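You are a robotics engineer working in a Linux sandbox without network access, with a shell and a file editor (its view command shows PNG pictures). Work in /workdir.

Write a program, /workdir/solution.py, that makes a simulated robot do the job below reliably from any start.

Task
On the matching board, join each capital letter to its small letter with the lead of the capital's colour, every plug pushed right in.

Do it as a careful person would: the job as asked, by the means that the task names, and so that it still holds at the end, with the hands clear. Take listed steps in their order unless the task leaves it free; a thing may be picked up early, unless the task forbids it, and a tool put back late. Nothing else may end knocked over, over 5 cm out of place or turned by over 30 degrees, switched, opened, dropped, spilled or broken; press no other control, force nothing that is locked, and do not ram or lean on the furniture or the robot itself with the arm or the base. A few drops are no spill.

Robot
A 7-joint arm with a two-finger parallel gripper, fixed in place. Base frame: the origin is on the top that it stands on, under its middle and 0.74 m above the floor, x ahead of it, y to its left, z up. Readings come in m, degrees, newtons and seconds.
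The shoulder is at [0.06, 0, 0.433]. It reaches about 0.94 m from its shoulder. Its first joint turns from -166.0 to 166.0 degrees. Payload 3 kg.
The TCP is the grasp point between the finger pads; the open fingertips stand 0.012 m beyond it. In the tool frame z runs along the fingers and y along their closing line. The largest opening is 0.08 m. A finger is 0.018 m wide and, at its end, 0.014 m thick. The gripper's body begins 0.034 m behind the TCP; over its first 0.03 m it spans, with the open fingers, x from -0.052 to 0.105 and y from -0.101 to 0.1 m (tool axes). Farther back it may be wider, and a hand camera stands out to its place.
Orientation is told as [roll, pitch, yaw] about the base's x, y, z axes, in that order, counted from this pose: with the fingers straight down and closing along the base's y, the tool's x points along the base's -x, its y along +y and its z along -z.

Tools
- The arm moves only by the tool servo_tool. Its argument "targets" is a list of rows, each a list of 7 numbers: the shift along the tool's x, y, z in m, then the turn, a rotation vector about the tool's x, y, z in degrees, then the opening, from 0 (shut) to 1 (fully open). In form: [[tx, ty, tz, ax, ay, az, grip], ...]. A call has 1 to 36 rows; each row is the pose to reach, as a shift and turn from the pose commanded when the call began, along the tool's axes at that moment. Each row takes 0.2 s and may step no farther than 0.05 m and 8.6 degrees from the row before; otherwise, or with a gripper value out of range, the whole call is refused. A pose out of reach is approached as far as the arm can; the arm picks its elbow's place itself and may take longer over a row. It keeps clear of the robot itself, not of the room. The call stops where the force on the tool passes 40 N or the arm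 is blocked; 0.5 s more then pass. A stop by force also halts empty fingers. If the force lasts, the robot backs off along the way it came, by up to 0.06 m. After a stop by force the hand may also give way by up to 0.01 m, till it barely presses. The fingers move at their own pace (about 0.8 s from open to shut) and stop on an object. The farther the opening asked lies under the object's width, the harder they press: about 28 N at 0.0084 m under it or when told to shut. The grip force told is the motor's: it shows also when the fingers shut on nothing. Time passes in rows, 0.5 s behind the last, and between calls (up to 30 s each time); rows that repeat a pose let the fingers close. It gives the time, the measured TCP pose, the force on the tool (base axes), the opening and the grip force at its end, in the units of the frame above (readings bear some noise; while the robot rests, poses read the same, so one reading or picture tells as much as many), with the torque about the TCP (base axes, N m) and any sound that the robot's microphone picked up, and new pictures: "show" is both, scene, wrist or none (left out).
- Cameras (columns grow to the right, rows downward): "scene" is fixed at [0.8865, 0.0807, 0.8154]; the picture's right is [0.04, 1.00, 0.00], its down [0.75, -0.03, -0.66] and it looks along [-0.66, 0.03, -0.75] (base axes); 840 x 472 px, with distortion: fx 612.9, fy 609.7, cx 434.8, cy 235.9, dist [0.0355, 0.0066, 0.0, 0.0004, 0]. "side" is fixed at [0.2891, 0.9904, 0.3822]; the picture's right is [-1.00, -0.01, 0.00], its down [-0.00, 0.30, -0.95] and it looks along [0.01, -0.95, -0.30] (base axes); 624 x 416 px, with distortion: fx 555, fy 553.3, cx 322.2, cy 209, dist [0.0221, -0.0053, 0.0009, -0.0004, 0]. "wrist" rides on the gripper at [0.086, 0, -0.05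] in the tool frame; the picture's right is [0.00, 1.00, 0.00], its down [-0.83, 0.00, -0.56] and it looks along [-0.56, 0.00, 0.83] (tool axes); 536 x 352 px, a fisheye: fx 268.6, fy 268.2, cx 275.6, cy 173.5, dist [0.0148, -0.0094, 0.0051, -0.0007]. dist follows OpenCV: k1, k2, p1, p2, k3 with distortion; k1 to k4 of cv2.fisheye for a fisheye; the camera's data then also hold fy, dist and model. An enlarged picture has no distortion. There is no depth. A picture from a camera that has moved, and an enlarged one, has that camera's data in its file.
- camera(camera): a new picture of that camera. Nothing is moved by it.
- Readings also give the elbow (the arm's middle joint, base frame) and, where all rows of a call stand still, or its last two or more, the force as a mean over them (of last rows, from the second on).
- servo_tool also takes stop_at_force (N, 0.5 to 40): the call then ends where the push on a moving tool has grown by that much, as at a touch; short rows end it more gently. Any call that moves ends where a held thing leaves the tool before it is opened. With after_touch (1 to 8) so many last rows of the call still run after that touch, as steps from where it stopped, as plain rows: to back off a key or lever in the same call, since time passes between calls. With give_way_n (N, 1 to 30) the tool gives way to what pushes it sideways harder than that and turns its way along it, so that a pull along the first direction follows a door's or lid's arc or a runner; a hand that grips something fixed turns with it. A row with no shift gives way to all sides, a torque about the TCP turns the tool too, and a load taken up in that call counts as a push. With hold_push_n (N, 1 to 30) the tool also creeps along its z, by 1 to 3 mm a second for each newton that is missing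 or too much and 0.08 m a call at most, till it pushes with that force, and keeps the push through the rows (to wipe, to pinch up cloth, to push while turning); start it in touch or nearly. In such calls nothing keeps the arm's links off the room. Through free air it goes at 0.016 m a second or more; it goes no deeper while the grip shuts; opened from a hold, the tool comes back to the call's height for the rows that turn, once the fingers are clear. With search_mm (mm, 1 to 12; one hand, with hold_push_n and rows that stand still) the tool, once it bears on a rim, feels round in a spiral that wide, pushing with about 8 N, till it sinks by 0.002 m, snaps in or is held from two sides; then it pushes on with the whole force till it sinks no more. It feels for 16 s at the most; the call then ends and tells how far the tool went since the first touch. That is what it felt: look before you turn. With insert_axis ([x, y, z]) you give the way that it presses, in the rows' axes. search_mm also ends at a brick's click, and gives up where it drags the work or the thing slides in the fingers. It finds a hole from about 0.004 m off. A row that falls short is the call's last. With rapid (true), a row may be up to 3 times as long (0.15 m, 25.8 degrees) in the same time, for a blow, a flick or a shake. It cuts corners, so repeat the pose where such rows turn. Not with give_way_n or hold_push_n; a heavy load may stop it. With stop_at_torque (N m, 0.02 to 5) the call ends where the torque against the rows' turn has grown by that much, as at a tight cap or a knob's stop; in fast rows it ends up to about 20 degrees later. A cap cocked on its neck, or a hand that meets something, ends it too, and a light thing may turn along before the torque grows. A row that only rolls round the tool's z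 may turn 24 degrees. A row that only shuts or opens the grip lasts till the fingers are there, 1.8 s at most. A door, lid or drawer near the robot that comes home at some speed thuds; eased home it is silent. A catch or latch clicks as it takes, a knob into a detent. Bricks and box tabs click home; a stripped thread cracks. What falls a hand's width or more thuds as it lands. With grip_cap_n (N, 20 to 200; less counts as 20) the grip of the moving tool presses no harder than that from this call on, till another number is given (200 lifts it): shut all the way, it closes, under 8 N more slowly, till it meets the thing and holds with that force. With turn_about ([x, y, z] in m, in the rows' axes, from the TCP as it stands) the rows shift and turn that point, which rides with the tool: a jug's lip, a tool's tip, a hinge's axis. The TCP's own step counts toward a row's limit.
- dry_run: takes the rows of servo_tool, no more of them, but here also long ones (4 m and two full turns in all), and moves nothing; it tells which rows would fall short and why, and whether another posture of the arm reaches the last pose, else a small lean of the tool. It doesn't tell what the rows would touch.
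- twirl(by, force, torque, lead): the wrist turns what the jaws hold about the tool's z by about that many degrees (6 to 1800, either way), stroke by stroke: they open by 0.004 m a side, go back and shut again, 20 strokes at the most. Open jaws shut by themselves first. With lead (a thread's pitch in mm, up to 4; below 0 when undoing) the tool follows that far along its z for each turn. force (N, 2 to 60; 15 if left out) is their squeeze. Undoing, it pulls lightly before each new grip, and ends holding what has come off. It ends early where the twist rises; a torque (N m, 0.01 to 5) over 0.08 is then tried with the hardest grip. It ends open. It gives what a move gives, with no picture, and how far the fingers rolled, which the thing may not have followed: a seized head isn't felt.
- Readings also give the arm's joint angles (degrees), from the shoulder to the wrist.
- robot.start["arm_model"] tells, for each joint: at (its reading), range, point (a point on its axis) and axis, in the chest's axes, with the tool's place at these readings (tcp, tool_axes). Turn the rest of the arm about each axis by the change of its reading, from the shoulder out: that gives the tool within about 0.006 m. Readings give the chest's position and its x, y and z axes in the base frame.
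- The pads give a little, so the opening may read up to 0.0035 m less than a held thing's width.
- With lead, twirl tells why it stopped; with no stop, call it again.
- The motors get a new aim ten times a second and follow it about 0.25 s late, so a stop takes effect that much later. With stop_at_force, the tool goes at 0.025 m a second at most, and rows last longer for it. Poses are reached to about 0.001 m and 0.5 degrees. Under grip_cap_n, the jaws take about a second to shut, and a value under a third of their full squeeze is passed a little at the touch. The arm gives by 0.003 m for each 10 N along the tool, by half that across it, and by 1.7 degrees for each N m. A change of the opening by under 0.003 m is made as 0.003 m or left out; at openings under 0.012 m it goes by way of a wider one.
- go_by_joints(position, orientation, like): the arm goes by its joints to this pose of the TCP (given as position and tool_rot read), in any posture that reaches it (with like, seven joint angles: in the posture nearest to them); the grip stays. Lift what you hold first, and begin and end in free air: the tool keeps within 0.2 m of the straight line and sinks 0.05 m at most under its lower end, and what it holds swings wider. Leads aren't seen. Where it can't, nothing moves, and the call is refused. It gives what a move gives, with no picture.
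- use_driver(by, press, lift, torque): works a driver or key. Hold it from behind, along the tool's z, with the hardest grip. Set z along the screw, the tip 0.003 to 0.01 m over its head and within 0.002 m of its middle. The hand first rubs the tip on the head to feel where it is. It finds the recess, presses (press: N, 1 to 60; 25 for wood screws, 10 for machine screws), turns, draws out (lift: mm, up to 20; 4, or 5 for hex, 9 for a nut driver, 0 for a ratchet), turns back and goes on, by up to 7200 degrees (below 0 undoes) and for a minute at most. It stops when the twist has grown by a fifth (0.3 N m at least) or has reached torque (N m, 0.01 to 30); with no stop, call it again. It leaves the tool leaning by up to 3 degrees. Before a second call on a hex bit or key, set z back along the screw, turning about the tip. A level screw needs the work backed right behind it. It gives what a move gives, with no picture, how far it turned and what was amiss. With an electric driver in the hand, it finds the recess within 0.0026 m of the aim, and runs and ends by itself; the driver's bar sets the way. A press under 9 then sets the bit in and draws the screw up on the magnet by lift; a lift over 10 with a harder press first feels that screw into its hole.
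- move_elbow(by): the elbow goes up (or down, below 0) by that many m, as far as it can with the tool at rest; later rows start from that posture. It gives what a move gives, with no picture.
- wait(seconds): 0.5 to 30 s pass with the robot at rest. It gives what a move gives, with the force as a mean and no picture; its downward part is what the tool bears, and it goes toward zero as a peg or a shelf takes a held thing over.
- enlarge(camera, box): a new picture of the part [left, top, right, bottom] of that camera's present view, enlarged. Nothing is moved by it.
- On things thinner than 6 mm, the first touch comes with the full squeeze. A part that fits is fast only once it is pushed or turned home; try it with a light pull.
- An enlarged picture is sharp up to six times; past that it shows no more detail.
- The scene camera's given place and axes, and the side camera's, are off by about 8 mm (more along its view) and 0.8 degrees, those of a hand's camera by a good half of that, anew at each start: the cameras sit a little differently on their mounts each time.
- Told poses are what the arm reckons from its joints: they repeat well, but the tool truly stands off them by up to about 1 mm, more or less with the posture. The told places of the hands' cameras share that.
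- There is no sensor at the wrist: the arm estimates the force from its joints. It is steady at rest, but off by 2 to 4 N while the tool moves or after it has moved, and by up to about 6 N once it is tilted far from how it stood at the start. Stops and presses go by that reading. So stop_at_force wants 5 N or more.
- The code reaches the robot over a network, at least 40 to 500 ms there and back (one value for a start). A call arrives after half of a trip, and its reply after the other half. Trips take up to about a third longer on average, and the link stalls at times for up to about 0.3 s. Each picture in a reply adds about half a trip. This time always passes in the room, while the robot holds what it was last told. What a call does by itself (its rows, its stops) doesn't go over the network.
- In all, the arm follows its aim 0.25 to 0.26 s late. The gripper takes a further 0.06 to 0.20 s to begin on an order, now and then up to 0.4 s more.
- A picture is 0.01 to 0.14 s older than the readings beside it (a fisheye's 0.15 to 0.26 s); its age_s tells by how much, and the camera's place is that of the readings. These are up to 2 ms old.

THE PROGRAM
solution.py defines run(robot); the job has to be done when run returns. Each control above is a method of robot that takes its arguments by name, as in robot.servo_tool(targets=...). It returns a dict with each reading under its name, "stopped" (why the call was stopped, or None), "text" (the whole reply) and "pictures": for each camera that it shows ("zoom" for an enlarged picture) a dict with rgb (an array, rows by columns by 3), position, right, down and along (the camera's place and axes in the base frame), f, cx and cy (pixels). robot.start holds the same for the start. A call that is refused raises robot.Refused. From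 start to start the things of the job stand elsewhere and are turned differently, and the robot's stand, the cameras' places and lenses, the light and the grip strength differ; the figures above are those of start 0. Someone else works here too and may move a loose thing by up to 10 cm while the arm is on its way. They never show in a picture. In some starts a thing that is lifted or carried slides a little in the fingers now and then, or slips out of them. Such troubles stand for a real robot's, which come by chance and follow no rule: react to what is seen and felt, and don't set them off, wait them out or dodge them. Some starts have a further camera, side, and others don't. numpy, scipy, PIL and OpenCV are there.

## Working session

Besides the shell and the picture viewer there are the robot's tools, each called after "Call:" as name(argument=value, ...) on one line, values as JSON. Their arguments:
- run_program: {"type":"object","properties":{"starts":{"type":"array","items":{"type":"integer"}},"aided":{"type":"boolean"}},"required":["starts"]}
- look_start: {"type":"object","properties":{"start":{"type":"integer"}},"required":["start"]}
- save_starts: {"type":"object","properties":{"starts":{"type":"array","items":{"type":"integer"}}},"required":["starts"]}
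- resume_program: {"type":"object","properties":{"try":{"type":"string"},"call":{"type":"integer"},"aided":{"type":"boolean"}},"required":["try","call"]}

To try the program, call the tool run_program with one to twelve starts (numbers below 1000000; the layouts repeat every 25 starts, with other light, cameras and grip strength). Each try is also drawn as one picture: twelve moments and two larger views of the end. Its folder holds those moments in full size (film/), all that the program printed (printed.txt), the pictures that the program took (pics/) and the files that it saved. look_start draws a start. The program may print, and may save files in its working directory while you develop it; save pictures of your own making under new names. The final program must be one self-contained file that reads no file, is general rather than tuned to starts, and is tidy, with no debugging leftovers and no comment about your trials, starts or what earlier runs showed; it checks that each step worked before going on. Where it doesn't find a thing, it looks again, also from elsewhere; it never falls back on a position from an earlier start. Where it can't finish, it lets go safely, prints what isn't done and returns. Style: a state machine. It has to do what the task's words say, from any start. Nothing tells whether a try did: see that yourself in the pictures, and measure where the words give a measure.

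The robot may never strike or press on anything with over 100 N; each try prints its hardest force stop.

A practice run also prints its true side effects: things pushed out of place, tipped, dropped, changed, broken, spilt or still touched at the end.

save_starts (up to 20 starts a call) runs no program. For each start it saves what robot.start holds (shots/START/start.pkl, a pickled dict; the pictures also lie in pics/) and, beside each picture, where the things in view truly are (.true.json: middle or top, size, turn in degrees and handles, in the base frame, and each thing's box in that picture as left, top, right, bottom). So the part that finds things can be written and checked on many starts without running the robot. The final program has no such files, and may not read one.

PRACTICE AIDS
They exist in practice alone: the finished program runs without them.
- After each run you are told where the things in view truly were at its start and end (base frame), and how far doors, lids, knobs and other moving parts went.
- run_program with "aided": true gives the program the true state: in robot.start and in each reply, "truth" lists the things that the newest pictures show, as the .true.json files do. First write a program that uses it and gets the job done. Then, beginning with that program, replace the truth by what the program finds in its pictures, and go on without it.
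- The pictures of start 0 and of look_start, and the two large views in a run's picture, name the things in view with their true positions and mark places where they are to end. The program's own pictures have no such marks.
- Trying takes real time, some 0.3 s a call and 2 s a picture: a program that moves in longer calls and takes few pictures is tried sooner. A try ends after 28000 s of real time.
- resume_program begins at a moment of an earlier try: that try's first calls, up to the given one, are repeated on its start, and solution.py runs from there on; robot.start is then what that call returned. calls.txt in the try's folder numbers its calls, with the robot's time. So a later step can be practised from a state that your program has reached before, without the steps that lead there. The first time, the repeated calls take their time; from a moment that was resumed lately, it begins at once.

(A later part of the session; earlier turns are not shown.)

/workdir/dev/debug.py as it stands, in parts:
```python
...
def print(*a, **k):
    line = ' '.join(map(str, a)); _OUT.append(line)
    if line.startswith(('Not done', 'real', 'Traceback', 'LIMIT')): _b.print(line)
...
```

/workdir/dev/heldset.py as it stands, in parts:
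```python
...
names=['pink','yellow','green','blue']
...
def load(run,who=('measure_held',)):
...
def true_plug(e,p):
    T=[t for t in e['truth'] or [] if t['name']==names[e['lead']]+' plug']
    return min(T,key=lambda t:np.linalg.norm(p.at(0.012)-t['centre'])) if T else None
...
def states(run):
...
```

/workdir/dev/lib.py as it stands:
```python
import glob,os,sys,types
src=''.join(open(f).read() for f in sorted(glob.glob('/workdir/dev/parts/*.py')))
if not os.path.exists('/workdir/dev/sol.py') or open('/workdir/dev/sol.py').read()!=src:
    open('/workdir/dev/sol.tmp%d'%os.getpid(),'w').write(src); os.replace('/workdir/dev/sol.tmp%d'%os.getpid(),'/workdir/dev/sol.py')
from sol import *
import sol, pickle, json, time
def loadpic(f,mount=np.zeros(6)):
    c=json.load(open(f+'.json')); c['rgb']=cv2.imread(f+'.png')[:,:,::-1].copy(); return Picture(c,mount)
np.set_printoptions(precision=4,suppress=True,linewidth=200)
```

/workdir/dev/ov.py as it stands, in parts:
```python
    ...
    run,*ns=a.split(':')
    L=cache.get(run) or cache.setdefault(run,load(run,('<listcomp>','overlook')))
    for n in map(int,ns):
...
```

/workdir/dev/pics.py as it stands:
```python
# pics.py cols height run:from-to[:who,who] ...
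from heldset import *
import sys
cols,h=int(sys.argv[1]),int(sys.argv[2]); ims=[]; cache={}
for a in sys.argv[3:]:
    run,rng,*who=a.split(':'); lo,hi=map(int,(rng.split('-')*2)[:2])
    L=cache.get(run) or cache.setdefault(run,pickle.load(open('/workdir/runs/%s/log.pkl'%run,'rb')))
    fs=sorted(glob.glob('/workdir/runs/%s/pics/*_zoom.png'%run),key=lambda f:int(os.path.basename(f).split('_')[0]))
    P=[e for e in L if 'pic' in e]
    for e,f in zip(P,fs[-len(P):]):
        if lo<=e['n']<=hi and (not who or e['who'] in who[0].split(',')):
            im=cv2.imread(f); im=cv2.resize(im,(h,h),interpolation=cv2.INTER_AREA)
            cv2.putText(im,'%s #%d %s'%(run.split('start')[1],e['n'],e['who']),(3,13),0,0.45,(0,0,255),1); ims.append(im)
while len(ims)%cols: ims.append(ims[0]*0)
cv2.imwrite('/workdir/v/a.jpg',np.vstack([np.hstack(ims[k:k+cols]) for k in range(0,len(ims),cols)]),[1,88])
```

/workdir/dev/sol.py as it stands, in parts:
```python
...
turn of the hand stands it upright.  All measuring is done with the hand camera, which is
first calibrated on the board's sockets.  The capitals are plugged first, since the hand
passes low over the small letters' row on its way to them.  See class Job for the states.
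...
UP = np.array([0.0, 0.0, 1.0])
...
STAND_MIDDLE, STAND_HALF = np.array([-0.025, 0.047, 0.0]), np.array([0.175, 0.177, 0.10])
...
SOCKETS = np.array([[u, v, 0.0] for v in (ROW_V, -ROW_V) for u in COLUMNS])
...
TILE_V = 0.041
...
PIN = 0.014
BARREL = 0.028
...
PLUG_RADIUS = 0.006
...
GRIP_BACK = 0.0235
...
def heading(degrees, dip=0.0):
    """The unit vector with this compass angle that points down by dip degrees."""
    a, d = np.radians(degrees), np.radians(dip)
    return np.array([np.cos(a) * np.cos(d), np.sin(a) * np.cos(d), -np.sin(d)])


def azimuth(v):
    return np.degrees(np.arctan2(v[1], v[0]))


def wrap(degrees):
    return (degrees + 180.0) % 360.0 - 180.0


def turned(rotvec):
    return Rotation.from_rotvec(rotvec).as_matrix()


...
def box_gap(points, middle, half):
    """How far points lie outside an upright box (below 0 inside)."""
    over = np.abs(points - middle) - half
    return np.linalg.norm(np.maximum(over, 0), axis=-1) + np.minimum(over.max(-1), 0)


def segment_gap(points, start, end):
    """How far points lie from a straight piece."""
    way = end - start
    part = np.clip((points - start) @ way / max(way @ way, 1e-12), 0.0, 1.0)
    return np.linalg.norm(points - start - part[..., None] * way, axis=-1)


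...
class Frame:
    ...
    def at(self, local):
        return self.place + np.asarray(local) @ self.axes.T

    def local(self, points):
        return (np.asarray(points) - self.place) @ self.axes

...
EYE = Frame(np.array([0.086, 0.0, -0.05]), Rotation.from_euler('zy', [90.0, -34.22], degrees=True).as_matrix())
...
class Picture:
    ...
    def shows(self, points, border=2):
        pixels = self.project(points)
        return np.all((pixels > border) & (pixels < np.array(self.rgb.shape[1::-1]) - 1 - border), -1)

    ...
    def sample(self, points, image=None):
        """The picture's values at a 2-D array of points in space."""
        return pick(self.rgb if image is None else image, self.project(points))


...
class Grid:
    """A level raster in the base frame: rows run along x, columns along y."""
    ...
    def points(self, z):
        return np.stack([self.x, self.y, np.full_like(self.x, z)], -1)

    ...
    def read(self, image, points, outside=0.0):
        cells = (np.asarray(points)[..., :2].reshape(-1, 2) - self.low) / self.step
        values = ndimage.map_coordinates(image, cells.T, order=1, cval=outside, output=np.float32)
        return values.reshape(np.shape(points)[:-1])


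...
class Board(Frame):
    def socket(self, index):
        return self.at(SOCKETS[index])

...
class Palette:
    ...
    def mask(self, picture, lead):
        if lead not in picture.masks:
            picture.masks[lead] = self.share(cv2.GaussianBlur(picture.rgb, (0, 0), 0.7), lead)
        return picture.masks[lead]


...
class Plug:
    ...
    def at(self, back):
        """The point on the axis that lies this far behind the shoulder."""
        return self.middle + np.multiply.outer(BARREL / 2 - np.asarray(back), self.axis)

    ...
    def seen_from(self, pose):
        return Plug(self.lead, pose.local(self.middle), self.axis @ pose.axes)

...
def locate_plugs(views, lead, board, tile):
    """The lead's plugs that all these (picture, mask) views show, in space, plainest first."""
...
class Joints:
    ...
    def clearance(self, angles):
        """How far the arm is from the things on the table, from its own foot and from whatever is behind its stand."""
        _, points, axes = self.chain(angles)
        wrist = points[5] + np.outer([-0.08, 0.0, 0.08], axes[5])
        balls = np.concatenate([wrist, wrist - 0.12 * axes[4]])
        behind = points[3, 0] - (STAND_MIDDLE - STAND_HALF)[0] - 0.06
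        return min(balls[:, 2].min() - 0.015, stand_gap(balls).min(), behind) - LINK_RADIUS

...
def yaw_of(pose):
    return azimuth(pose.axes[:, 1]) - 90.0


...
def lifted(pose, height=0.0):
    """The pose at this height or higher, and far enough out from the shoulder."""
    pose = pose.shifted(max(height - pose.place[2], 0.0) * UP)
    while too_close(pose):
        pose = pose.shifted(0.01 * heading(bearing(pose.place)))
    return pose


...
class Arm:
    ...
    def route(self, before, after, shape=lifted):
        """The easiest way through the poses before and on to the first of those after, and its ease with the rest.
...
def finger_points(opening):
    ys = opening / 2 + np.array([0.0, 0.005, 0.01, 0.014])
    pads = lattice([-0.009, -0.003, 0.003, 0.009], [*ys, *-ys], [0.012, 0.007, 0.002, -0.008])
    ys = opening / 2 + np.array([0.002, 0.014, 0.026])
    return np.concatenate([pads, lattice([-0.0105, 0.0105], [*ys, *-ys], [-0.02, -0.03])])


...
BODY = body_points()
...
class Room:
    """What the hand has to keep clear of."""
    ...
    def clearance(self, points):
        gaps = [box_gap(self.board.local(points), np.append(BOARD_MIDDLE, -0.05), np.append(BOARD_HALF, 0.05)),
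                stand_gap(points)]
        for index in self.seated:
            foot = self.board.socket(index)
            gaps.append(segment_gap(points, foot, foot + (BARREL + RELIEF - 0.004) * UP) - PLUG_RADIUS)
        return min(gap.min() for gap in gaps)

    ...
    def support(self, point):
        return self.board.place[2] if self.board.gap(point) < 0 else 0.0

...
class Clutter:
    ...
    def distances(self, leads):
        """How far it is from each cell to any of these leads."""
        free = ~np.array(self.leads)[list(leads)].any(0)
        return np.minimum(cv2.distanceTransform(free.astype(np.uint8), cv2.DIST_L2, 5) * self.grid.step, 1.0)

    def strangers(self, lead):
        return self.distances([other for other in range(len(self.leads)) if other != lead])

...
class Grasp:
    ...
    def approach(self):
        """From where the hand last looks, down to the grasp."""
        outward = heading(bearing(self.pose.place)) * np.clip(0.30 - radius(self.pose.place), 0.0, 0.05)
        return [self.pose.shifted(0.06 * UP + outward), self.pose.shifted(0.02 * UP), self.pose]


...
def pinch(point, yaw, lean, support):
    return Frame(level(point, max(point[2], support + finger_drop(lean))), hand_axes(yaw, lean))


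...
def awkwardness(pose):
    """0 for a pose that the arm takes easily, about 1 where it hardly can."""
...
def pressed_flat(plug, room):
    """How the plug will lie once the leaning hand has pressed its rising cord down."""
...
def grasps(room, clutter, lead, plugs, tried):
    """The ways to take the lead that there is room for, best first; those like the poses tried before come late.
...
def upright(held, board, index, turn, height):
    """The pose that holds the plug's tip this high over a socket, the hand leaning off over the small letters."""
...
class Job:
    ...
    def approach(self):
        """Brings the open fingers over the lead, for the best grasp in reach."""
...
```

View /workdir/v/a.jpg

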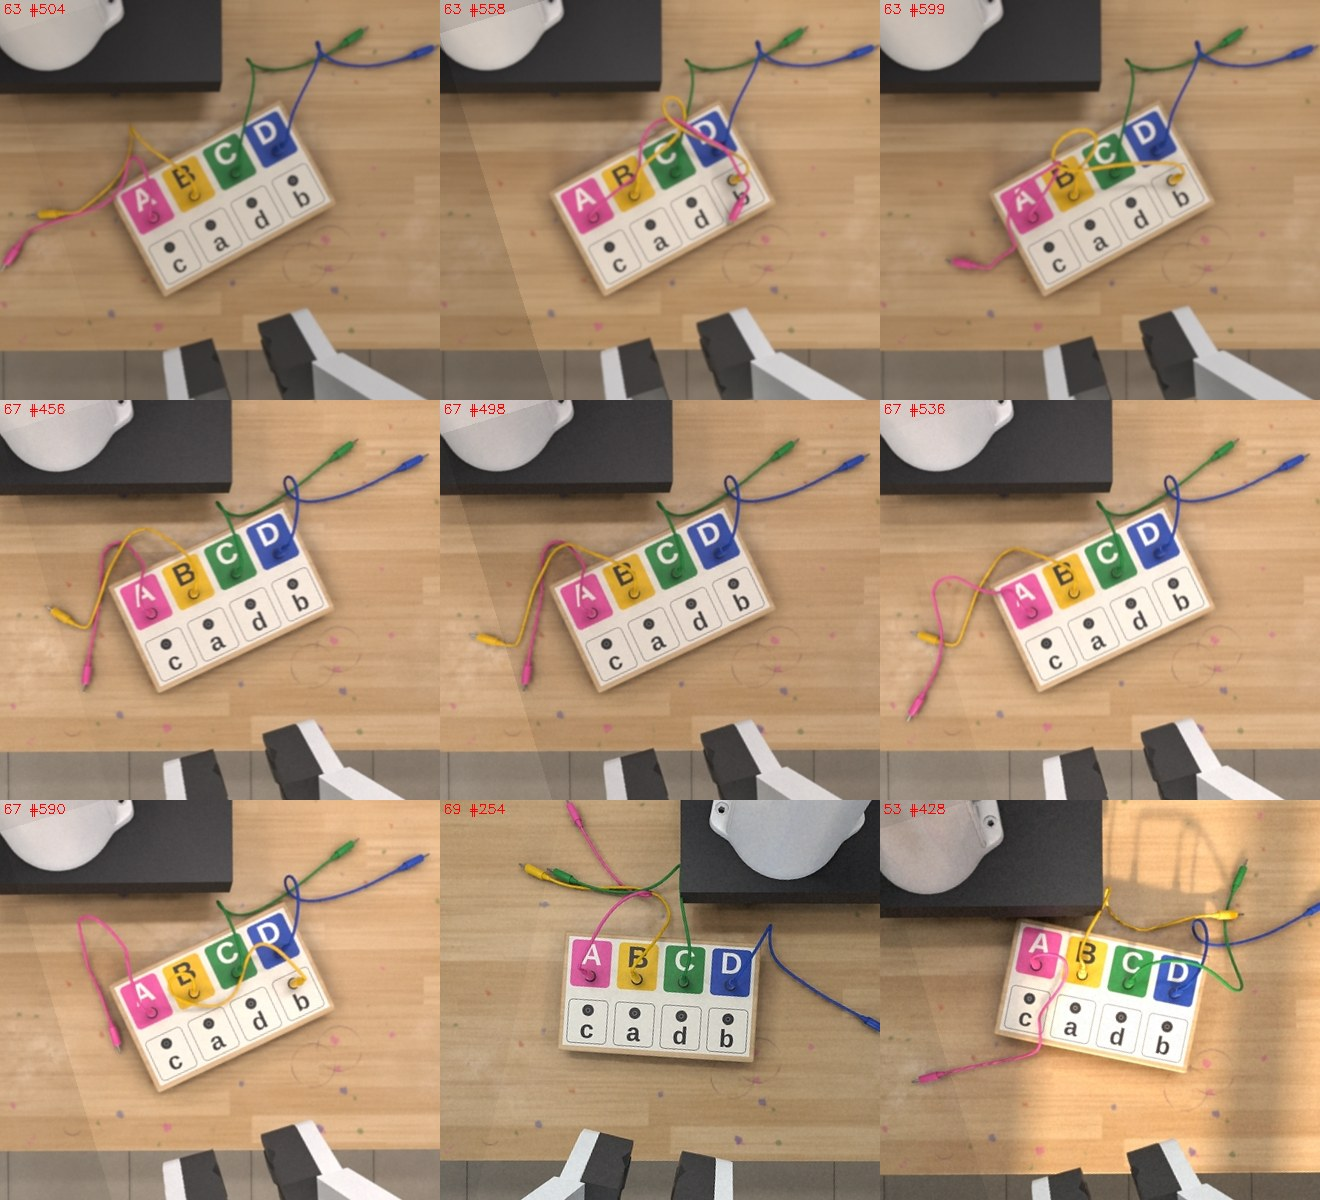

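```bash
cd /workdir/dev; cat > t38.py <<'EOF'
from heldset import *
import sys,re
for run in sys.argv[1:]:
    L=pickle.load(open('/workdir/runs/%s/log.pkl'%run,'rb'))
    tr={}; cur=None
    for l in open('/workdir/runs/%s/trace.txt'%run):
        m=re.search(r'seek (\w+)>(\w)',l)
        if m: cur=m.group(2)
        m=re.search(r'trail az(\S+) c(\S+)',l)
        if m: tr[cur]=m.groups()
    hist={}
    for e in L:
        if e.get('state')=='overlook' and 'pic' in e and e['truth']:
            B=Board(*e['board'])
            for k,lead in e['seated'].items():
                if k<4 and list(e['seated'].values()).count(lead)==1:
                    T=[t for t in e['truth'] if t['name']==names[lead]+' plug' and np.linalg.norm(t['centre']-B.socket(k))>0.03]
                    if T:
                        d=np.array(T[0]['centre'])-B.socket(k); v=(round(np.hypot(*d[:2]),2),int(round(azimuth(d))))
                        h=hist.setdefault('ABCD'[k],[])
                        if not h or abs(h[-1][0]-v[0])>0.012 or abs(h[-1][1]-v[1])>4: h.append(v)
    print(run[4:],*['%s[%s c%s] %s'%(k,*tr.get(k,'??'),' '.join('%.2f@%d'%v for v in h[:3])) for k,h in hist.items()],sep=' | ')
EOF
python3 t38.py $(ls ../runs | grep ^028)
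```

```text
start52 | D[121 c0.0] 0.28@111 | C[127 c0.1] 0.26@122 | A[-63 c0.3] 0.24@-56 | B[114 c3.5] 0.23@105 0.23@-5
start53 | D[130 c0.0] 0.27@120 | C[133 c0.0] 0.25@130 0.24@122 | A[-66 c0.6] 0.23@-54 0.23@-47 | B[114 c2.8] 0.24@113 0.25@126 0.24@137
start54 | D[129 c0.0] 0.28@120 | C[141 c0.0] 0.26@138 | A[-69 c0.0] 0.18@-62 | B[-90 c0.9] 0.24@-86 0.24@-40
start55 | D[131 c0.0] 0.24@128 | A[-73 c0.0] 0.23@-73 0.23@-53 0.22@-39 | C[143 c0.5] 0.26@138 | B[-85 c3.3] 0.22@-81 0.23@-63 0.21@-55
start56 | D[62 c0.0] 0.22@64 | A[173 c0.0] 0.25@-178 | B[-139 c0.0] 0.23@-135 | C[92 c0.9] 0.27@88
start62 | D[122 c0.0] 0.27@113 | C[119 c0.0] 0.26@111 | B[116 c0.2] 0.25@112 | A[-73 c0.1] 0.25@-68
start63 | C[142 c0.2] 0.28@138 | D[127 c0.0] 0.28@124 | B[-86 c0.2] 0.22@-83 | A[-80 c0.0] 0.23@-75 0.19@91 0.13@-59
start66 | D[138 c0.0] 0.28@131 | C[153 c0.0] 0.26@149 | B[-75 c2.7] 0.24@-71 | A[-53 c0.0] 0.23@-55
start67 | D[133 c0.0] 0.25@124 0.28@126 | C[142 c0.4] 0.25@138 0.25@120 | A[-68 c0.0] 0.22@-66 0.14@-49 0.23@-53 | B[-89 c0.2] 0.21@-82 0.23@-74
start68 | D[142 c0.0] 0.25@134 | C[136 c0.0] 0.27@135 | B[136 c0.0] 0.25@130 | A[-74 c0.0] 0.20@-76
start69 | D[77 c0.0] 0.23@76 | A[-175 c0.0] 0.26@-172 0.18@-156 | B[-145 c0.0] 0.23@-136 0.22@-157 0.22@-152 | C[-142 c2.0] 0.25@-132 0.23@-123 0.25@-113
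start74 | D[134 c0.0] 0.27@124 | C[143 c0.1] 0.26@139 | A[-85 c0.0] 0.24@-80 | B[-76 c2.1] 0.23@-66
```

```bash
cd /workdir/dev; cat > t39.py <<'EOF'
from heldset import *
import sys
for run in sys.argv[1:]:
    last=None
    for e,j,rest in states(run):
        if e['state']=='let_go': last=(j.lead,j.arm.pose)
        if e['state']=='approach':
            G=grasps(j.room,j.nearby,j.lead,j.plugs,j.tried); room,cl=j.room,j.nearby
            nxt=next((x for x in rest if x['who']=='state' and x['state'] in('lift','overlook')),None)
            fit=nxt and nxt['state']=='lift' and pickle.loads(nxt['job'])['fit']
            if fit: continue
            for plug in j.plugs:
                flat=pressed_flat(plug,room); lean=min(50,54-flat.dip); pt=flat.at(GRIP_BACK); op=0.023
                g=Grasp(pinch(pt,azimuth(plug.axis)+180,lean,room.support(pt)),op,0,plug,False)
                f=finger_points(op); P=g.pose.at(np.concatenate([f,BODY])); low=P[P[:,2]<g.pose.place[2]+0.02]
                jaws=pt+np.outer(np.linspace(-.5,.5,9)*op,g.pose.axes[:,1]); tr=P[:len(f)][P[:len(f),2]<0.005]
                v=dict(eff=awkwardness(g.pose),room=1000*room.clearance(np.concatenate([p.at(BODY) for p in g.approach])),
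                  plugs=1000*min([segment_gap(np.concatenate([low,jaws]),*o.at([-.004,BARREL+.004])).min()-PLUG_RADIUS for o in cl.plugs if o is not plug]+[1]),
                  tread=1000*cl.grid.read(cl.distances(range(4)),tr,.05).min(initial=.05),jaw=1000*cl.grid.read(cl.strangers(j.lead),jaws,.05).min())
                ease=j.arm.route([lifted(j.arm.pose,.22)],[lifted(g.approach[0],.22),*g.approach])[1]
                why=[k+'%.1f'%x for k,x in v.items() if (x>0.8 if k=='eff' else x<3)]+(['ease%.1f'%ease] if ease<0.5 else [])
                print(run[9:],e['n'],'ABCDcadb'[j.socket],plug.middle[:2].round(2),'z%.0f az%.0f dip%.0f'%(plug.middle[2]*1000,azimuth(plug.axis),plug.dip),*why,'best %.1f'%(G[0].cost if G else 99),
                   '<- laid %s az%.0f'%(last[1].place[:2].round(2),wrap(yaw_of(last[1])+180)) if last and last[0]==j.lead else '')
EOF
(python3 t39.py 028_start5{2,3,4,5} > /tmp/a.txt 2>&1 & python3 t39.py 028_start{56,63,66,67,68,69,74} > /tmp/b.txt 2>&1; wait); cat /tmp/a.txt /tmp/b.txt
```

```text
52 139 A [ 0.26 -0.08] z6 az-98 dip2 room-12.6 plugs-5.1 tread0.0 best 8.3 
52 139 A [ 0.27 -0.09] z10 az-112 dip-3 room-12.2 plugs-4.6 tread0.0 best 8.3 
52 179 A [0.45 0.21] z4 az73 dip-0 room-16.5 best 4.1 <- laid [ 0.43 -0.1 ] az-100
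52 225 A [0.47 0.13] z5 az-67 dip1 room-14.2 best 3.9 <- laid [0.42 0.48] az100
52 422 b [0.2  0.33] z10 az63 dip-3 eff1.0 room-26.8 ease0.0 best 4.8 
53 161 A [ 0.18 -0.1 ] z5 az-76 dip2 eff1.7 room-69.2 ease0.0 best 6.5 
53 161 A [ 0.22 -0.09] z5 az-76 dip1 eff1.2 room-53.1 jaw1.0 ease0.0 best 6.5 
53 203 A [ 0.36 -0.07] z3 az-110 dip-10 best 3.7 <- laid [ 0.36 -0.06] az-100
53 225 B [ 0.32 -0.07] z5 az35 dip-0 plugs-4.3 tread0.0 best 5.7 
53 225 B [ 0.29 -0.06] z5 az33 dip1 room-8.6 plugs0.3 tread0.7 ease0.2 best 5.7 
53 437 b [0.12 0.41] z9 az94 dip6 eff0.9 room-12.1 tread0.0 ease0.1 best 5.7 <- laid [ 0.39 -0.2 ] az-100
53 482 b [0.07 0.39] z6 az91 dip6 eff1.0 room-13.2 ease0.0 best 3.7 <- laid [0.07 0.39] az40
53 584 c [0.06 0.43] z2 az153 dip-22 best 3.7 
53 809 b [0.04 0.36] z5 az152 dip0 room-3.1 best 1.2 
53 853 b [0.   0.31] z6 az173 dip-1 room-26.9 best 6.2 <- laid [0.01 0.32] az-140
53 898 b [0.07 0.39] z9 az99 dip19 eff1.0 room-13.2 ease0.0 best 4.8 <- laid [0.07 0.39] az40
54 153 A [ 0.26 -0.1 ] z7 az-61 dip0 room-28.8 tread0.0 ease0.0 best 6.2 
54 153 A [ 0.2  -0.11] z8 az-72 dip-2 eff1.4 room-63.7 ease0.0 best 6.2 
54 199 A [0.43 0.17] z6 az100 dip-4 room-18.0 best 4.2 <- laid [ 0.39 -0.17] az-100
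54 365 b [ 0.29 -0.05] z7 az-72 dip8 best 0.2 
55 37 D [0.24 0.45] z5 az147 dip-1 room-11.2 best 3.8 
55 37 D [0.22 0.41] z5 az148 dip0 room-16.7 best 3.8 
55 143 A [ 0.17 -0.12] z6 az-126 dip-5 eff0.9 room-51.1 ease0.5 best 6.5 
55 143 A [ 0.2  -0.15] z6 az-127 dip-5 room-17.3 best 6.5 
55 316 B [ 0.24 -0.18] z6 az-89 dip2 room-18.5 plugs-4.9 tread0.0 best 6.3 
55 316 B [ 0.27 -0.17] z5 az-63 dip1 room-23.7 plugs-4.9 tread0.0 best 6.3 
55 431 b [ 0.27 -0.05] z5 az-30 dip1 eff0.8 room-70.4 ease0.0 best 3.9 <- laid [ 0.31 -0.22] az20
55 470 a [ 0.38 -0.08] z6 az-27 dip0 eff0.9 plugs0.9 ease0.3 best 2.3 
55 511 b [ 0.36 -0.01] z8 az-8 dip10 eff1.0 room-17.2 ease0.0 best 4.2 
56 148 B [ 0.42 -0.49] z5 az-89 dip4 tread0.0 jaw1.9 best 7.0 
56 148 B [ 0.46 -0.49] z5 az-86 dip8 tread0.0 jaw0.0 best 7.0 
56 251 C [ 0.4  -0.55] z6 az-103 dip1 plugs-4.4 tread0.0 best 3.7 
56 251 C [ 0.42 -0.56] z6 az-94 dip1 plugs-4.6 tread0.0 best 3.7 
56 251 C [ 0.43 -0.37] z12 az82 dip-40 best 3.7 
56 272 C [ 0.4  -0.55] z7 az-102 dip4 plugs-4.5 tread0.0 best 6.5 
56 272 C [ 0.42 -0.56] z7 az-94 dip5 plugs-5.2 tread0.0 best 6.5 
56 318 C [-0.03 -0.51] z10 az-174 dip-14 best 3.8 <- laid [ 0.35 -0.53] az0
63 46 D [0.36 0.46] z7 az177 dip-34 best 3.8 
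63 46 D [0.35 0.42] z4 az173 dip-36 best 3.8 
63 215 B [ 0.18 -0.07] z4 az-100 dip3 eff1.5 room-66.3 tread0.0 ease0.0 best 6.6 
63 215 B [ 0.24 -0.06] z3 az-88 dip1 room-21.9 ease0.4 best 6.6 
63 327 A [ 0.25 -0.2 ] z3 az-70 dip1 room-15.4 best 3.7 
63 327 A [ 0.21 -0.21] z4 az-74 dip-3 room-39.3 ease0.3 best 3.7 
63 565 a [0.31 0.32] z58 az-12 dip44 ease0.3 best 0.0 <- laid [0.39 0.  ] az100
63 605 a [0.38 0.01] z5 az-100 dip5 room-12.9 best 3.7 <- laid [ 0.42 -0.02] az-80
63 758 a [ 0.33 -0.01] z4 az-100 dip0 room-5.1 best 3.7 <- laid [ 0.35 -0.06] az-60
63 800 a [ 0.37 -0.01] z5 az-95 dip8 room-5.2 best 3.7 <- laid [ 0.39 -0.06] az-100
63 841 a [ 0.37 -0.01] z3 az-93 dip1 room-3.2 best 4.7 <- laid [ 0.39 -0.06] az-100
66 209 A [ 0.22 -0.07] z5 az-105 dip2 room-21.1 best 6.7 
66 209 A [ 0.18 -0.06] z6 az-103 dip1 eff1.4 room-60.3 ease0.0 best 6.7 
67 150 A [ 0.19 -0.05] z3 az-103 dip1 eff1.3 room-55.6 ease0.0 best 7.1 
67 150 A [ 0.23 -0.06] z3 az-101 dip0 room-20.5 tread1.7 best 7.1 
67 353 B [ 0.25 -0.31] z7 az2 dip19 best 0.0 <- laid [ 0.24 -0.31] az-0
67 462 b [ 0.31 -0.03] z6 az-123 dip-3 room-4.9 best 3.7 <- laid [ 0.18 -0.31] az-140
67 504 a [0.39 0.  ] z6 az-9 dip0 eff1.0 room-16.5 ease0.0 best 3.9 
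67 596 a [0.34 0.05] z6 az17 dip1 eff1.0 room-31.3 ease0.0 best 9.6 <- laid [ 0.42 -0.06] az-80
67 638 c [0.08 0.39] z7 az126 dip-3 best 3.7 
67 862 a [0.26 0.34] z13 az56 dip34 room2.2 ease0.4 best 99.0 
67 871 a [0.26 0.34] z13 az57 dip34 room2.9 ease0.4 best 99.0 
67 880 a [0.26 0.34] z13 az56 dip33 ease0.4 best 99.0 
69 262 c [ 0.08 -0.31] z7 az-116 dip3 room-7.1 tread0.0 jaw0.0 best 8.5 
69 299 b [ 0.05 -0.27] z7 az-179 dip3 tread0.0 best 7.2 
69 341 c [ 0.12 -0.32] z6 az-124 dip1 room-16.8 tread1.2 best 4.4 
69 383 c [ 0.15 -0.36] z7 az-157 dip6 room-5.4 best 3.7 <- laid [ 0.14 -0.35] az-160
69 594 c [ 0.2  -0.33] z8 az39 dip6 tread2.5 best 0.5 <- laid [ 0.21 -0.36] az20
74 156 A [ 0.24 -0.13] z6 az-86 dip0 room-20.7 ease0.0 best 4.8 
74 156 A [ 0.2  -0.13] z7 az-87 dip-3 eff1.0 room-59.7 ease0.0 best 4.8 
```

```bash
cd /workdir/dev; grep -A22 '^#224' ../runs/028_start68/trace.txt | cut -c1-150; grep -A16 '^#268' ../runs/028_start68/trace.txt | cut -c1-150; python3 pics.py 5 260 028_start68:224-272 028_start63:391-409:align,measure_held 028_start67:270-290:align,measure_held
```

```text
#224 t402 lift 
#228 t415 carry 
     trail az-74 c0.0
     turn 0 [  47   11  -16  160   51   49 -172]
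#235 t432 align 
     held True a33.0 grip[-6.8  0.2  6.6] tilt 16.3 true 17 gap 0.0109
#240 t439 enter 
     held True a34.8 grip[-6.9  0.2  6.6] tilt 7.1 true 10 gap 0.0109
     #245 STOP 9: dF as much as was aske [0.2442, 0.1885, 0.076] F [-0.3, -1.4, 1.6]
     #246 STOP 6: the force on the tool passed its limit at 46 N (the  [0.2444, 0.1885, 0.076] F [-1.2, -2.4, 1.8]
     tip [-0.2  0.2 -1.3]
#246 t448 withdraw 
#247 t449 enter 
     held True a35.9 grip[-7.4  0.3  6.2] tilt 7.9 true 8 gap 0.0109
     #252 STOP 7: dF as much as was aske [0.2426, 0.1897, 0.0766] F [0.7, -1.6, 1.4]
     tip [ 0.4  2.5 -0.4]
#252 t455 withdraw 
#253 t457 enter 
     held True a36.5 grip[-7.4  0.3  6.1] tilt 8.3 true 9 gap 0.0109
     #258 STOP 9: dF as much as was aske [0.2467, 0.1879, 0.0761] F [-0.9, -3.3, 2.0]
     #259 STOP 5: dF as much as was aske [0.2459, 0.1883, 0.0753] F [-0.5, -1.8, 3.0]
     tip [ 0.2 -0.9 -1.9]
#259 t465 withdraw 
#268 t479 withdraw 
#269 t481 enter 
     held True a24.4 grip[-6.2  0.6  5.7] tilt 20.5 true 11 gap 0.0109
     #271 STOP 3: the force on the tool passed its limit at 190 N (the [0.2445, 0.1887, 0.0838] F [-0.7, -1.0, 1.4]
     #272 STOP 4: dF as much as was aske [0.2449, 0.1882, 0.084] F [-1.1, -4.3, 1.2]
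     tip [-0.  -5.2  7.9]
#272 t484 withdraw 
     #273 STOP 1: the force on the tool passed its limit at 59 N (the  [0.2447, 0.1884, 0.0861] F [-4.6, -0.5, 5.6]
#273 t485 enter 
     held True a37.1 grip[-8.   0.4  6.3] tilt 1.8 true 5 gap 0.0109
     tip [0.5 5.7 8.3]
#274 t485 relay 
     laid [ 0.323 -0.061  0.015] yaw 60
#282 t510 let_go 
#283 t512 back_off 
#290 t523 seek pink>A
     near (p [ 0.33  -0.075  0.007] az-166 dip6) +0
```

View /workdir/v/a.jpg

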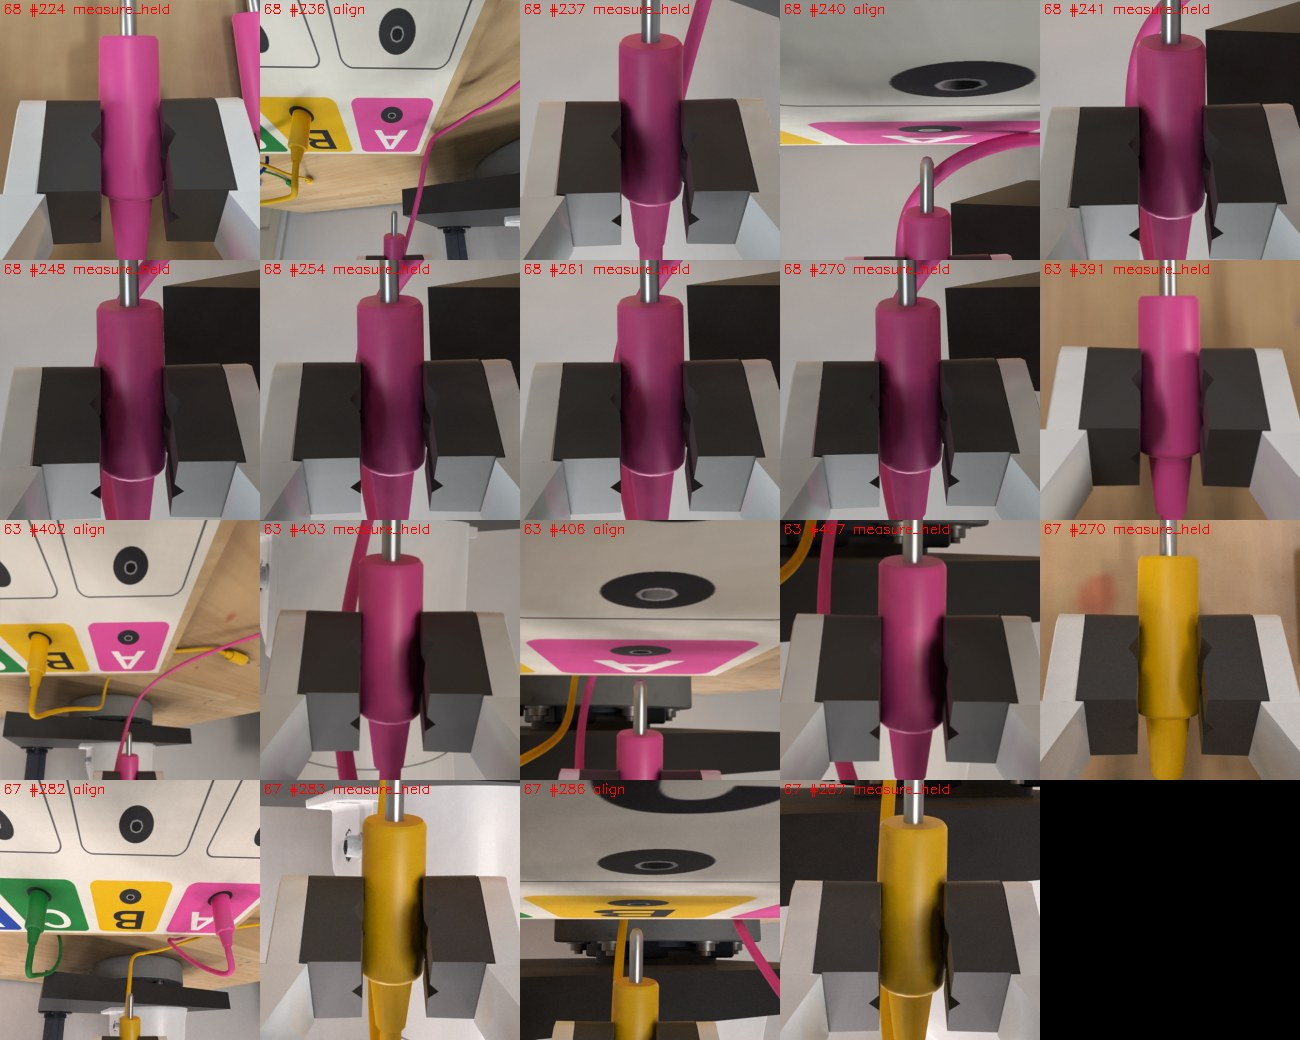

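```bash
cd /workdir/dev; cat > t40.py <<'EOF'
from heldset import *
import sys
ims=[]
for run in sys.argv[1:]:
    L=load(run,('<listcomp>','overlook')); es=[e for e in L if e['state']=='overlook'][-2:]
    pal=es[0]['job']['palette']; B=Board(*es[0]['board']); cap,sm=es[0]['job']['capitals'],es[0]['job']['smalls']
    g=Grid(B.place-[0.2,0.2,0],B.place+[0.1,0.2,0],0.001); P=g.points(0.10); im=np.zeros(P.shape); out=[]
    gap=box_gap(P[...,:2],STAND_MIDDLE[:2],STAND_HALF[:2])
    for e in es:
        m=e['picture'].shows(P); im[m]=e['picture'].sample(P)[m]
    for lead in range(4):
        M=np.max([e['picture'].sample(P,pal.mask(e['picture'],lead))*e['picture'].shows(P) for e in es],0)>0.4
        mid=(B.socket(cap[lead])+B.socket(sm[lead]))/2
        r=np.hypot(g.x-mid[0],g.y-mid[1]); M&=(r<0.17)&(B.local(P)[...,1]>0.06)
        out.append('%s gap %4.0f chord %3.0f reach %3.0f'%(names[lead][0],1000*np.sort(gap[M])[:6].max(initial=-1),1000*box_gap(mid[:2],STAND_MIDDLE[:2],STAND_HALF[:2]),1000*np.sort(r[M])[-6:].min(initial=1)))
    print(run[4:],*out,es[0]['picture'].place.round(2),sep=' | ')
    im[np.abs(gap)<0.0005]=255,0,0
    im=np.ascontiguousarray(im[:300,:400,::-1].astype(np.uint8)); cv2.putText(im,run[9:],(3,13),0,0.45,(0,0,255),1); ims.append(im)
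cols=3
while len(ims)%cols: ims.append(ims[0]*0)
cv2.imwrite('/workdir/v/a.jpg',np.vstack([np.hstack(ims[k:k+cols]) for k in range(0,len(ims),cols)]),[1,88])
EOF
python3 t40.py 028_start{52,54,55,56,62,66,68,69,74} 024_start{55,74,54}
```

```text
start52 | p gap   60 chord 127 reach  74 | y gap   29 chord 142 reach 141 | g gap    6 chord 132 reach 126 | b gap   61 chord 147 reach 127 | [0.33 0.12 0.53]
start54 | p gap   86 chord 147 reach  76 | y gap -1000 chord 151 reach 1000 | g gap   33 chord 147 reach 114 | b gap   73 chord 161 reach 116 | [0.33 0.18 0.52]
start55 | p gap -1000 chord 120 reach 1000 | y gap -1000 chord 112 reach 1000 | g gap    5 chord 117 reach 130 | b gap  -18 chord 116 reach 147 | [0.32 0.16 0.51]
start56 | p gap   76 chord 206 reach 140 | y gap   40 chord 154 reach 114 | g gap   61 chord 184 reach 124 | b gap   19 chord 147 reach 146 | [ 0.33 -0.16  0.52]
start62 | p gap   94 chord 111 reach 118 | y gap  113 chord 157 reach 119 | g gap   38 chord 126 reach 101 | b gap  114 chord 177 reach 130 | [0.33 0.17 0.51]
start66 | p gap   -1 chord 112 reach 133 | y gap   38 chord 101 reach 104 | g gap    4 chord 102 reach 133 | b gap   53 chord 116 reach 106 | [0.32 0.2  0.52]
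start68 | p gap   51 chord 128 reach  78 | y gap  214 chord 187 reach 120 | g gap   41 chord 143 reach 124 | b gap  184 chord 213 reach 160 | [0.34 0.21 0.51]
start69 | p gap   26 chord 149 reach 130 | y gap    2 chord 121 reach 124 | g gap   93 chord 133 reach  98 | b gap   -9 chord 123 reach 147 | [ 0.33 -0.13  0.52]
start74 | p gap   49 chord 136 reach 110 | y gap   22 chord 114 reach 126 | g gap   23 chord 127 reach 128 | b gap -1000 chord 118 reach 1000 | [0.33 0.17 0.53]
start55 | p gap -1000 chord 111 reach 1000 | y gap    2 chord  89 reach  91 | g gap   35 chord 103 reach 119 | b gap  -34 chord  93 reach 148 | [0.32 0.16 0.51]
start74 | p gap   77 chord 136 reach  96 | y gap   18 chord 114 reach 111 | g gap   56 chord 128 reach 112 | b gap  -10 chord 118 reach 149 | [0.33 0.18 0.53]
start54 | p gap   21 chord 147 reach 133 | y gap   82 chord 150 reach  97 | g gap   53 chord 146 reach  95 | b gap   26 chord 160 reach 137 | [0.33 0.18 0.52]
```

View /workdir/v/a.jpg

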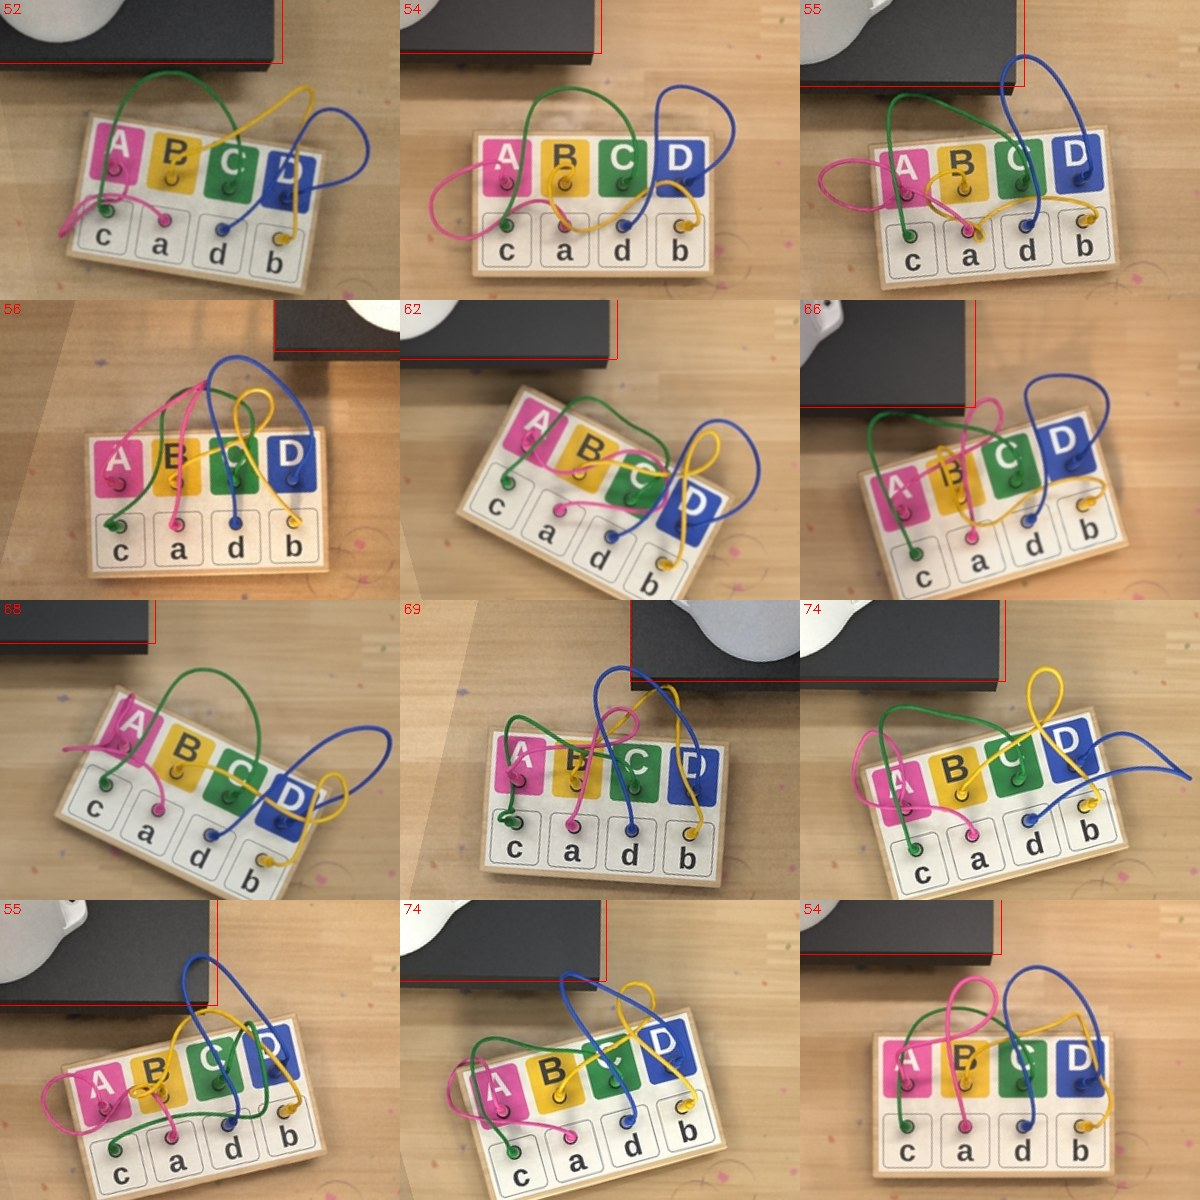

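```bash
cd /workdir/dev; cat > t41.py <<'EOF'
from heldset import *
import sys
E=[]
for run in sys.argv[1:]:
    L=load(run,('look_closely',))
    for a,b in zip(L[::2],L[1::2]):
        job=a['job']; B=Board(*a['board']); lead=a['lead']; pal=job['palette']
        views=[(e['picture'],pal.mask(e['picture'],lead)) for e in (a,b)]
        P=locate_plugs(views,lead,B,np.array([SOCKETS[job['capitals'][lead]][0],TILE_V]))
        for p in P:
            t=true_plug(b,p)
            if t is None or t['centre'][2]>0.045 and t['tilt']<10: continue
            err=np.linalg.norm(p.at(0.012)-t['centre']); de=abs(p.dip)-abs(90-t['tilt']); E.append((err,de))
            if err>0.004 or abs(de)>8: print(run[9:],b['n'],p.middle.round(3),'az%.0f dip%.0f'%(azimuth(p.axis),p.dip),'true',t['centre'],t['tilt'],'err %.1f'%(1000*err),'base az%.0f'%azimuth(b['picture'].place-a['picture'].place))
        if not P: print(run[9:],b['n'],'none',[t['centre'] for t in b['truth'] if t['name']==names[lead]+' plug'])
E=np.array(E); print(len(E),np.percentile(E[:,0],[50,90]),np.percentile(abs(E[:,1]),[50,90]))
EOF
(python3 t41.py 028_start5{2,3,4,5,6} 028_start62 > /tmp/a.txt 2>&1 & python3 t41.py 028_start{63,66,67,68,69,74} > /tmp/b.txt 2>&1; wait); cat /tmp/a.txt /tmp/b.txt
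```

```text
53 37 [0.237 0.47  0.01 ] az151 dip12 true [0.236, 0.472, 0.006] 90 err 3.6 base az-135
53 37 [0.256 0.507 0.006] az141 dip27 true [0.255, 0.509, 0.007] 93 err 1.8 base az-135
53 203 [ 0.356 -0.066  0.003] az-110 dip-10 true [0.356, -0.067, 0.006] 90 err 2.7 base az-18
53 580 none [[0.232, 0.256, 0.052], [0.063, 0.433, 0.006]]
53 584 [0.062 0.43  0.002] az153 dip-22 true [0.063, 0.433, 0.006] 90 err 5.0 base az151
53 626 [0.106 0.455 0.011] az127 dip12 true [0.105, 0.459, 0.006] 90 err 5.1 base az150
53 745 none [[0.112, 0.55, 0.006], [0.246, 0.321, 0.052]]
55 77 [0.276 0.552 0.006] az5 dip13 true [0.278, 0.553, 0.007] 86 err 1.7 base az139
55 670 none [[0.081, 0.488, 0.006], [0.232, 0.298, 0.052]]
56 251 [ 0.43  -0.369  0.012] az82 dip-40 true [0.395, -0.549, 0.006] 90 err 184.8 base az-6
56 318 [-0.033 -0.51   0.01 ] az-174 dip-14 true [-0.035, -0.511, 0.006] 90 err 4.8 base az-19
56 364 [ 0.007 -0.522  0.009] az-178 dip11 true [0.004, -0.524, 0.006] 90 err 3.0 base az-69
56 421 none [[0.284, 0.098, 0.006], [0.273, -0.172, 0.052]]
100 [0.0013 0.0022] [0.7238 7.2532]
63 30 none [[0.346, 0.417, 0.006], [0.356, 0.457, 0.007]]
63 46 [0.356 0.456 0.007] az177 dip-34 true [0.356, 0.457, 0.007] 92 err 1.9 base az-42
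63 46 [0.346 0.417 0.004] az173 dip-36 true [0.346, 0.417, 0.006] 90 err 1.9 base az-42
63 156 none [[0.278, 0.466, 0.007], [-0.065, 0.563, 0.006]]
63 162 [0.275 0.466 0.004] az-20 dip14 true [0.278, 0.466, 0.007] 87 err 3.4 base az55
67 35 none [[0.209, 0.436, 0.006], [0.215, 0.477, 0.007]]
67 889 [0.256 0.338 0.009] az57 dip12 true [0.258, 0.339, 0.014] 60 err 5.6 base az-138
68 38 [0.25  0.543 0.012] az154 dip9 true [0.247, 0.545, 0.007] 93 err 5.0 base az-124
68 38 [0.235 0.505 0.011] az157 dip10 true [0.232, 0.506, 0.006] 90 err 4.7 base az-124
68 454 [0.111 0.503 0.008] az140 dip12 true [0.108, 0.503, 0.006] 90 err 2.4 base az178
69 205 [ 0.409 -0.464  0.007] az-119 dip8 true [0.409, -0.466, 0.006] 90 err 1.0 base az24
69 530 none [[0.306, 0.166, 0.006], [0.252, -0.06, 0.052]]
74 35 none [[0.175, 0.454, 0.006], [0.184, 0.494, 0.007]]
74 434 none [[0.071, 0.527, 0.006], [0.22, 0.309, 0.052]]
74 493 none [[0.043, 0.414, 0.006], [0.237, 0.245, 0.052]]
99 [0.0017 0.0029] [0.678  3.8057]
```

```bash
cd /workdir/dev; cat > t42.py <<'EOF'
from lib import *
sol.LEAST_ANGLES=(0,0)
B=Board(np.array([0.28,0.2,0.04]),turned(np.radians(90)*UP)); room=Room(B,np.array([[-0.2,-0.4],[0.5,0.65]]),{})
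for a in (28,30,32,34,36,38,40,42,44,46,48):
    p=Plug(0,PLUG_RADIUS*UP,heading(0.0)); held=p.seen_from(pinch(p.at(GRIP_BACK),180,a,0.0)); out=[]
    for idx in (1,5):
        room.seated={k:k for k in range(4) if k!=idx}
        h=upright(held,B,idx,0,-PIN); H=h.at(np.concatenate([BODY,finger_points(0.026)]))
        out.append('room %.1f table %.1f lens %.1f'%(1000*room.clearance(H),1000*H[:,2].min(),1000*(upright(held,B,idx,0,0.007).at(EYE.place)[2]-0.04)))
    g=pinch(p.at(GRIP_BACK),180,a,0.0); P=g.at(BODY)
    print(a,held.at(GRIP_BACK).round(4),*out,'behind: board %.3f plugs %.3f'%(-P[P[:,2]<0.043][:,0].min(),-P[P[:,2]<0.078][:,0].min()),sep=' | ')
EOF
python3 t42.py
```

```text
28 | [-0.0041  0.      0.0078] | room -7.6 table 0.1 lens -8.0 | room 9.9 table 0.1 lens -8.0 | behind: board 0.083 plugs 0.095
30 | [-0.0044  0.      0.0077] | room -5.5 table 4.1 lens -5.0 | room 9.7 table 4.1 lens -5.0 | behind: board 0.084 plugs 0.097
32 | [-0.0047  0.      0.0076] | room -3.5 table 8.2 lens -1.9 | room 9.5 table 8.2 lens -1.9 | behind: board 0.084 plugs 0.099
34 | [-0.005   0.      0.0074] | room -2.5 table 12.3 lens 1.2 | room 9.3 table 12.3 lens 1.2 | behind: board 0.085 plugs 0.100
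36 | [-0.0053  0.      0.0073] | room -1.2 table 16.1 lens 4.3 | room 9.2 table 16.1 lens 4.3 | behind: board 0.093 plugs 0.102
38 | [-0.0055  0.      0.0071] | room -0.3 table 19.6 lens 7.5 | room 9.0 table 19.6 lens 7.5 | behind: board 0.094 plugs 0.115
40 | [-0.0058  0.      0.0069] | room 1.2 table 23.1 lens 10.8 | room 8.9 table 23.1 lens 10.8 | behind: board 0.094 plugs 0.117
42 | [-0.006   0.      0.0066] | room 2.1 table 26.6 lens 14.0 | room 8.8 table 26.6 lens 14.0 | behind: board 0.095 plugs 0.119
44 | [-0.0062  0.      0.0064] | room 3.7 table 30.2 lens 17.4 | room 8.7 table 30.2 lens 17.4 | behind: board 0.106 plugs 0.120
46 | [-0.0063  0.      0.0061] | room 5.3 table 33.9 lens 20.7 | room 8.6 table 33.9 lens 20.7 | behind: board 0.107 plugs 0.122
48 | [-0.0065  0.      0.0058] | room 6.6 table 37.5 lens 24.1 | room 8.6 table 37.5 lens 24.1 | behind: board 0.107 plugs 0.154
```

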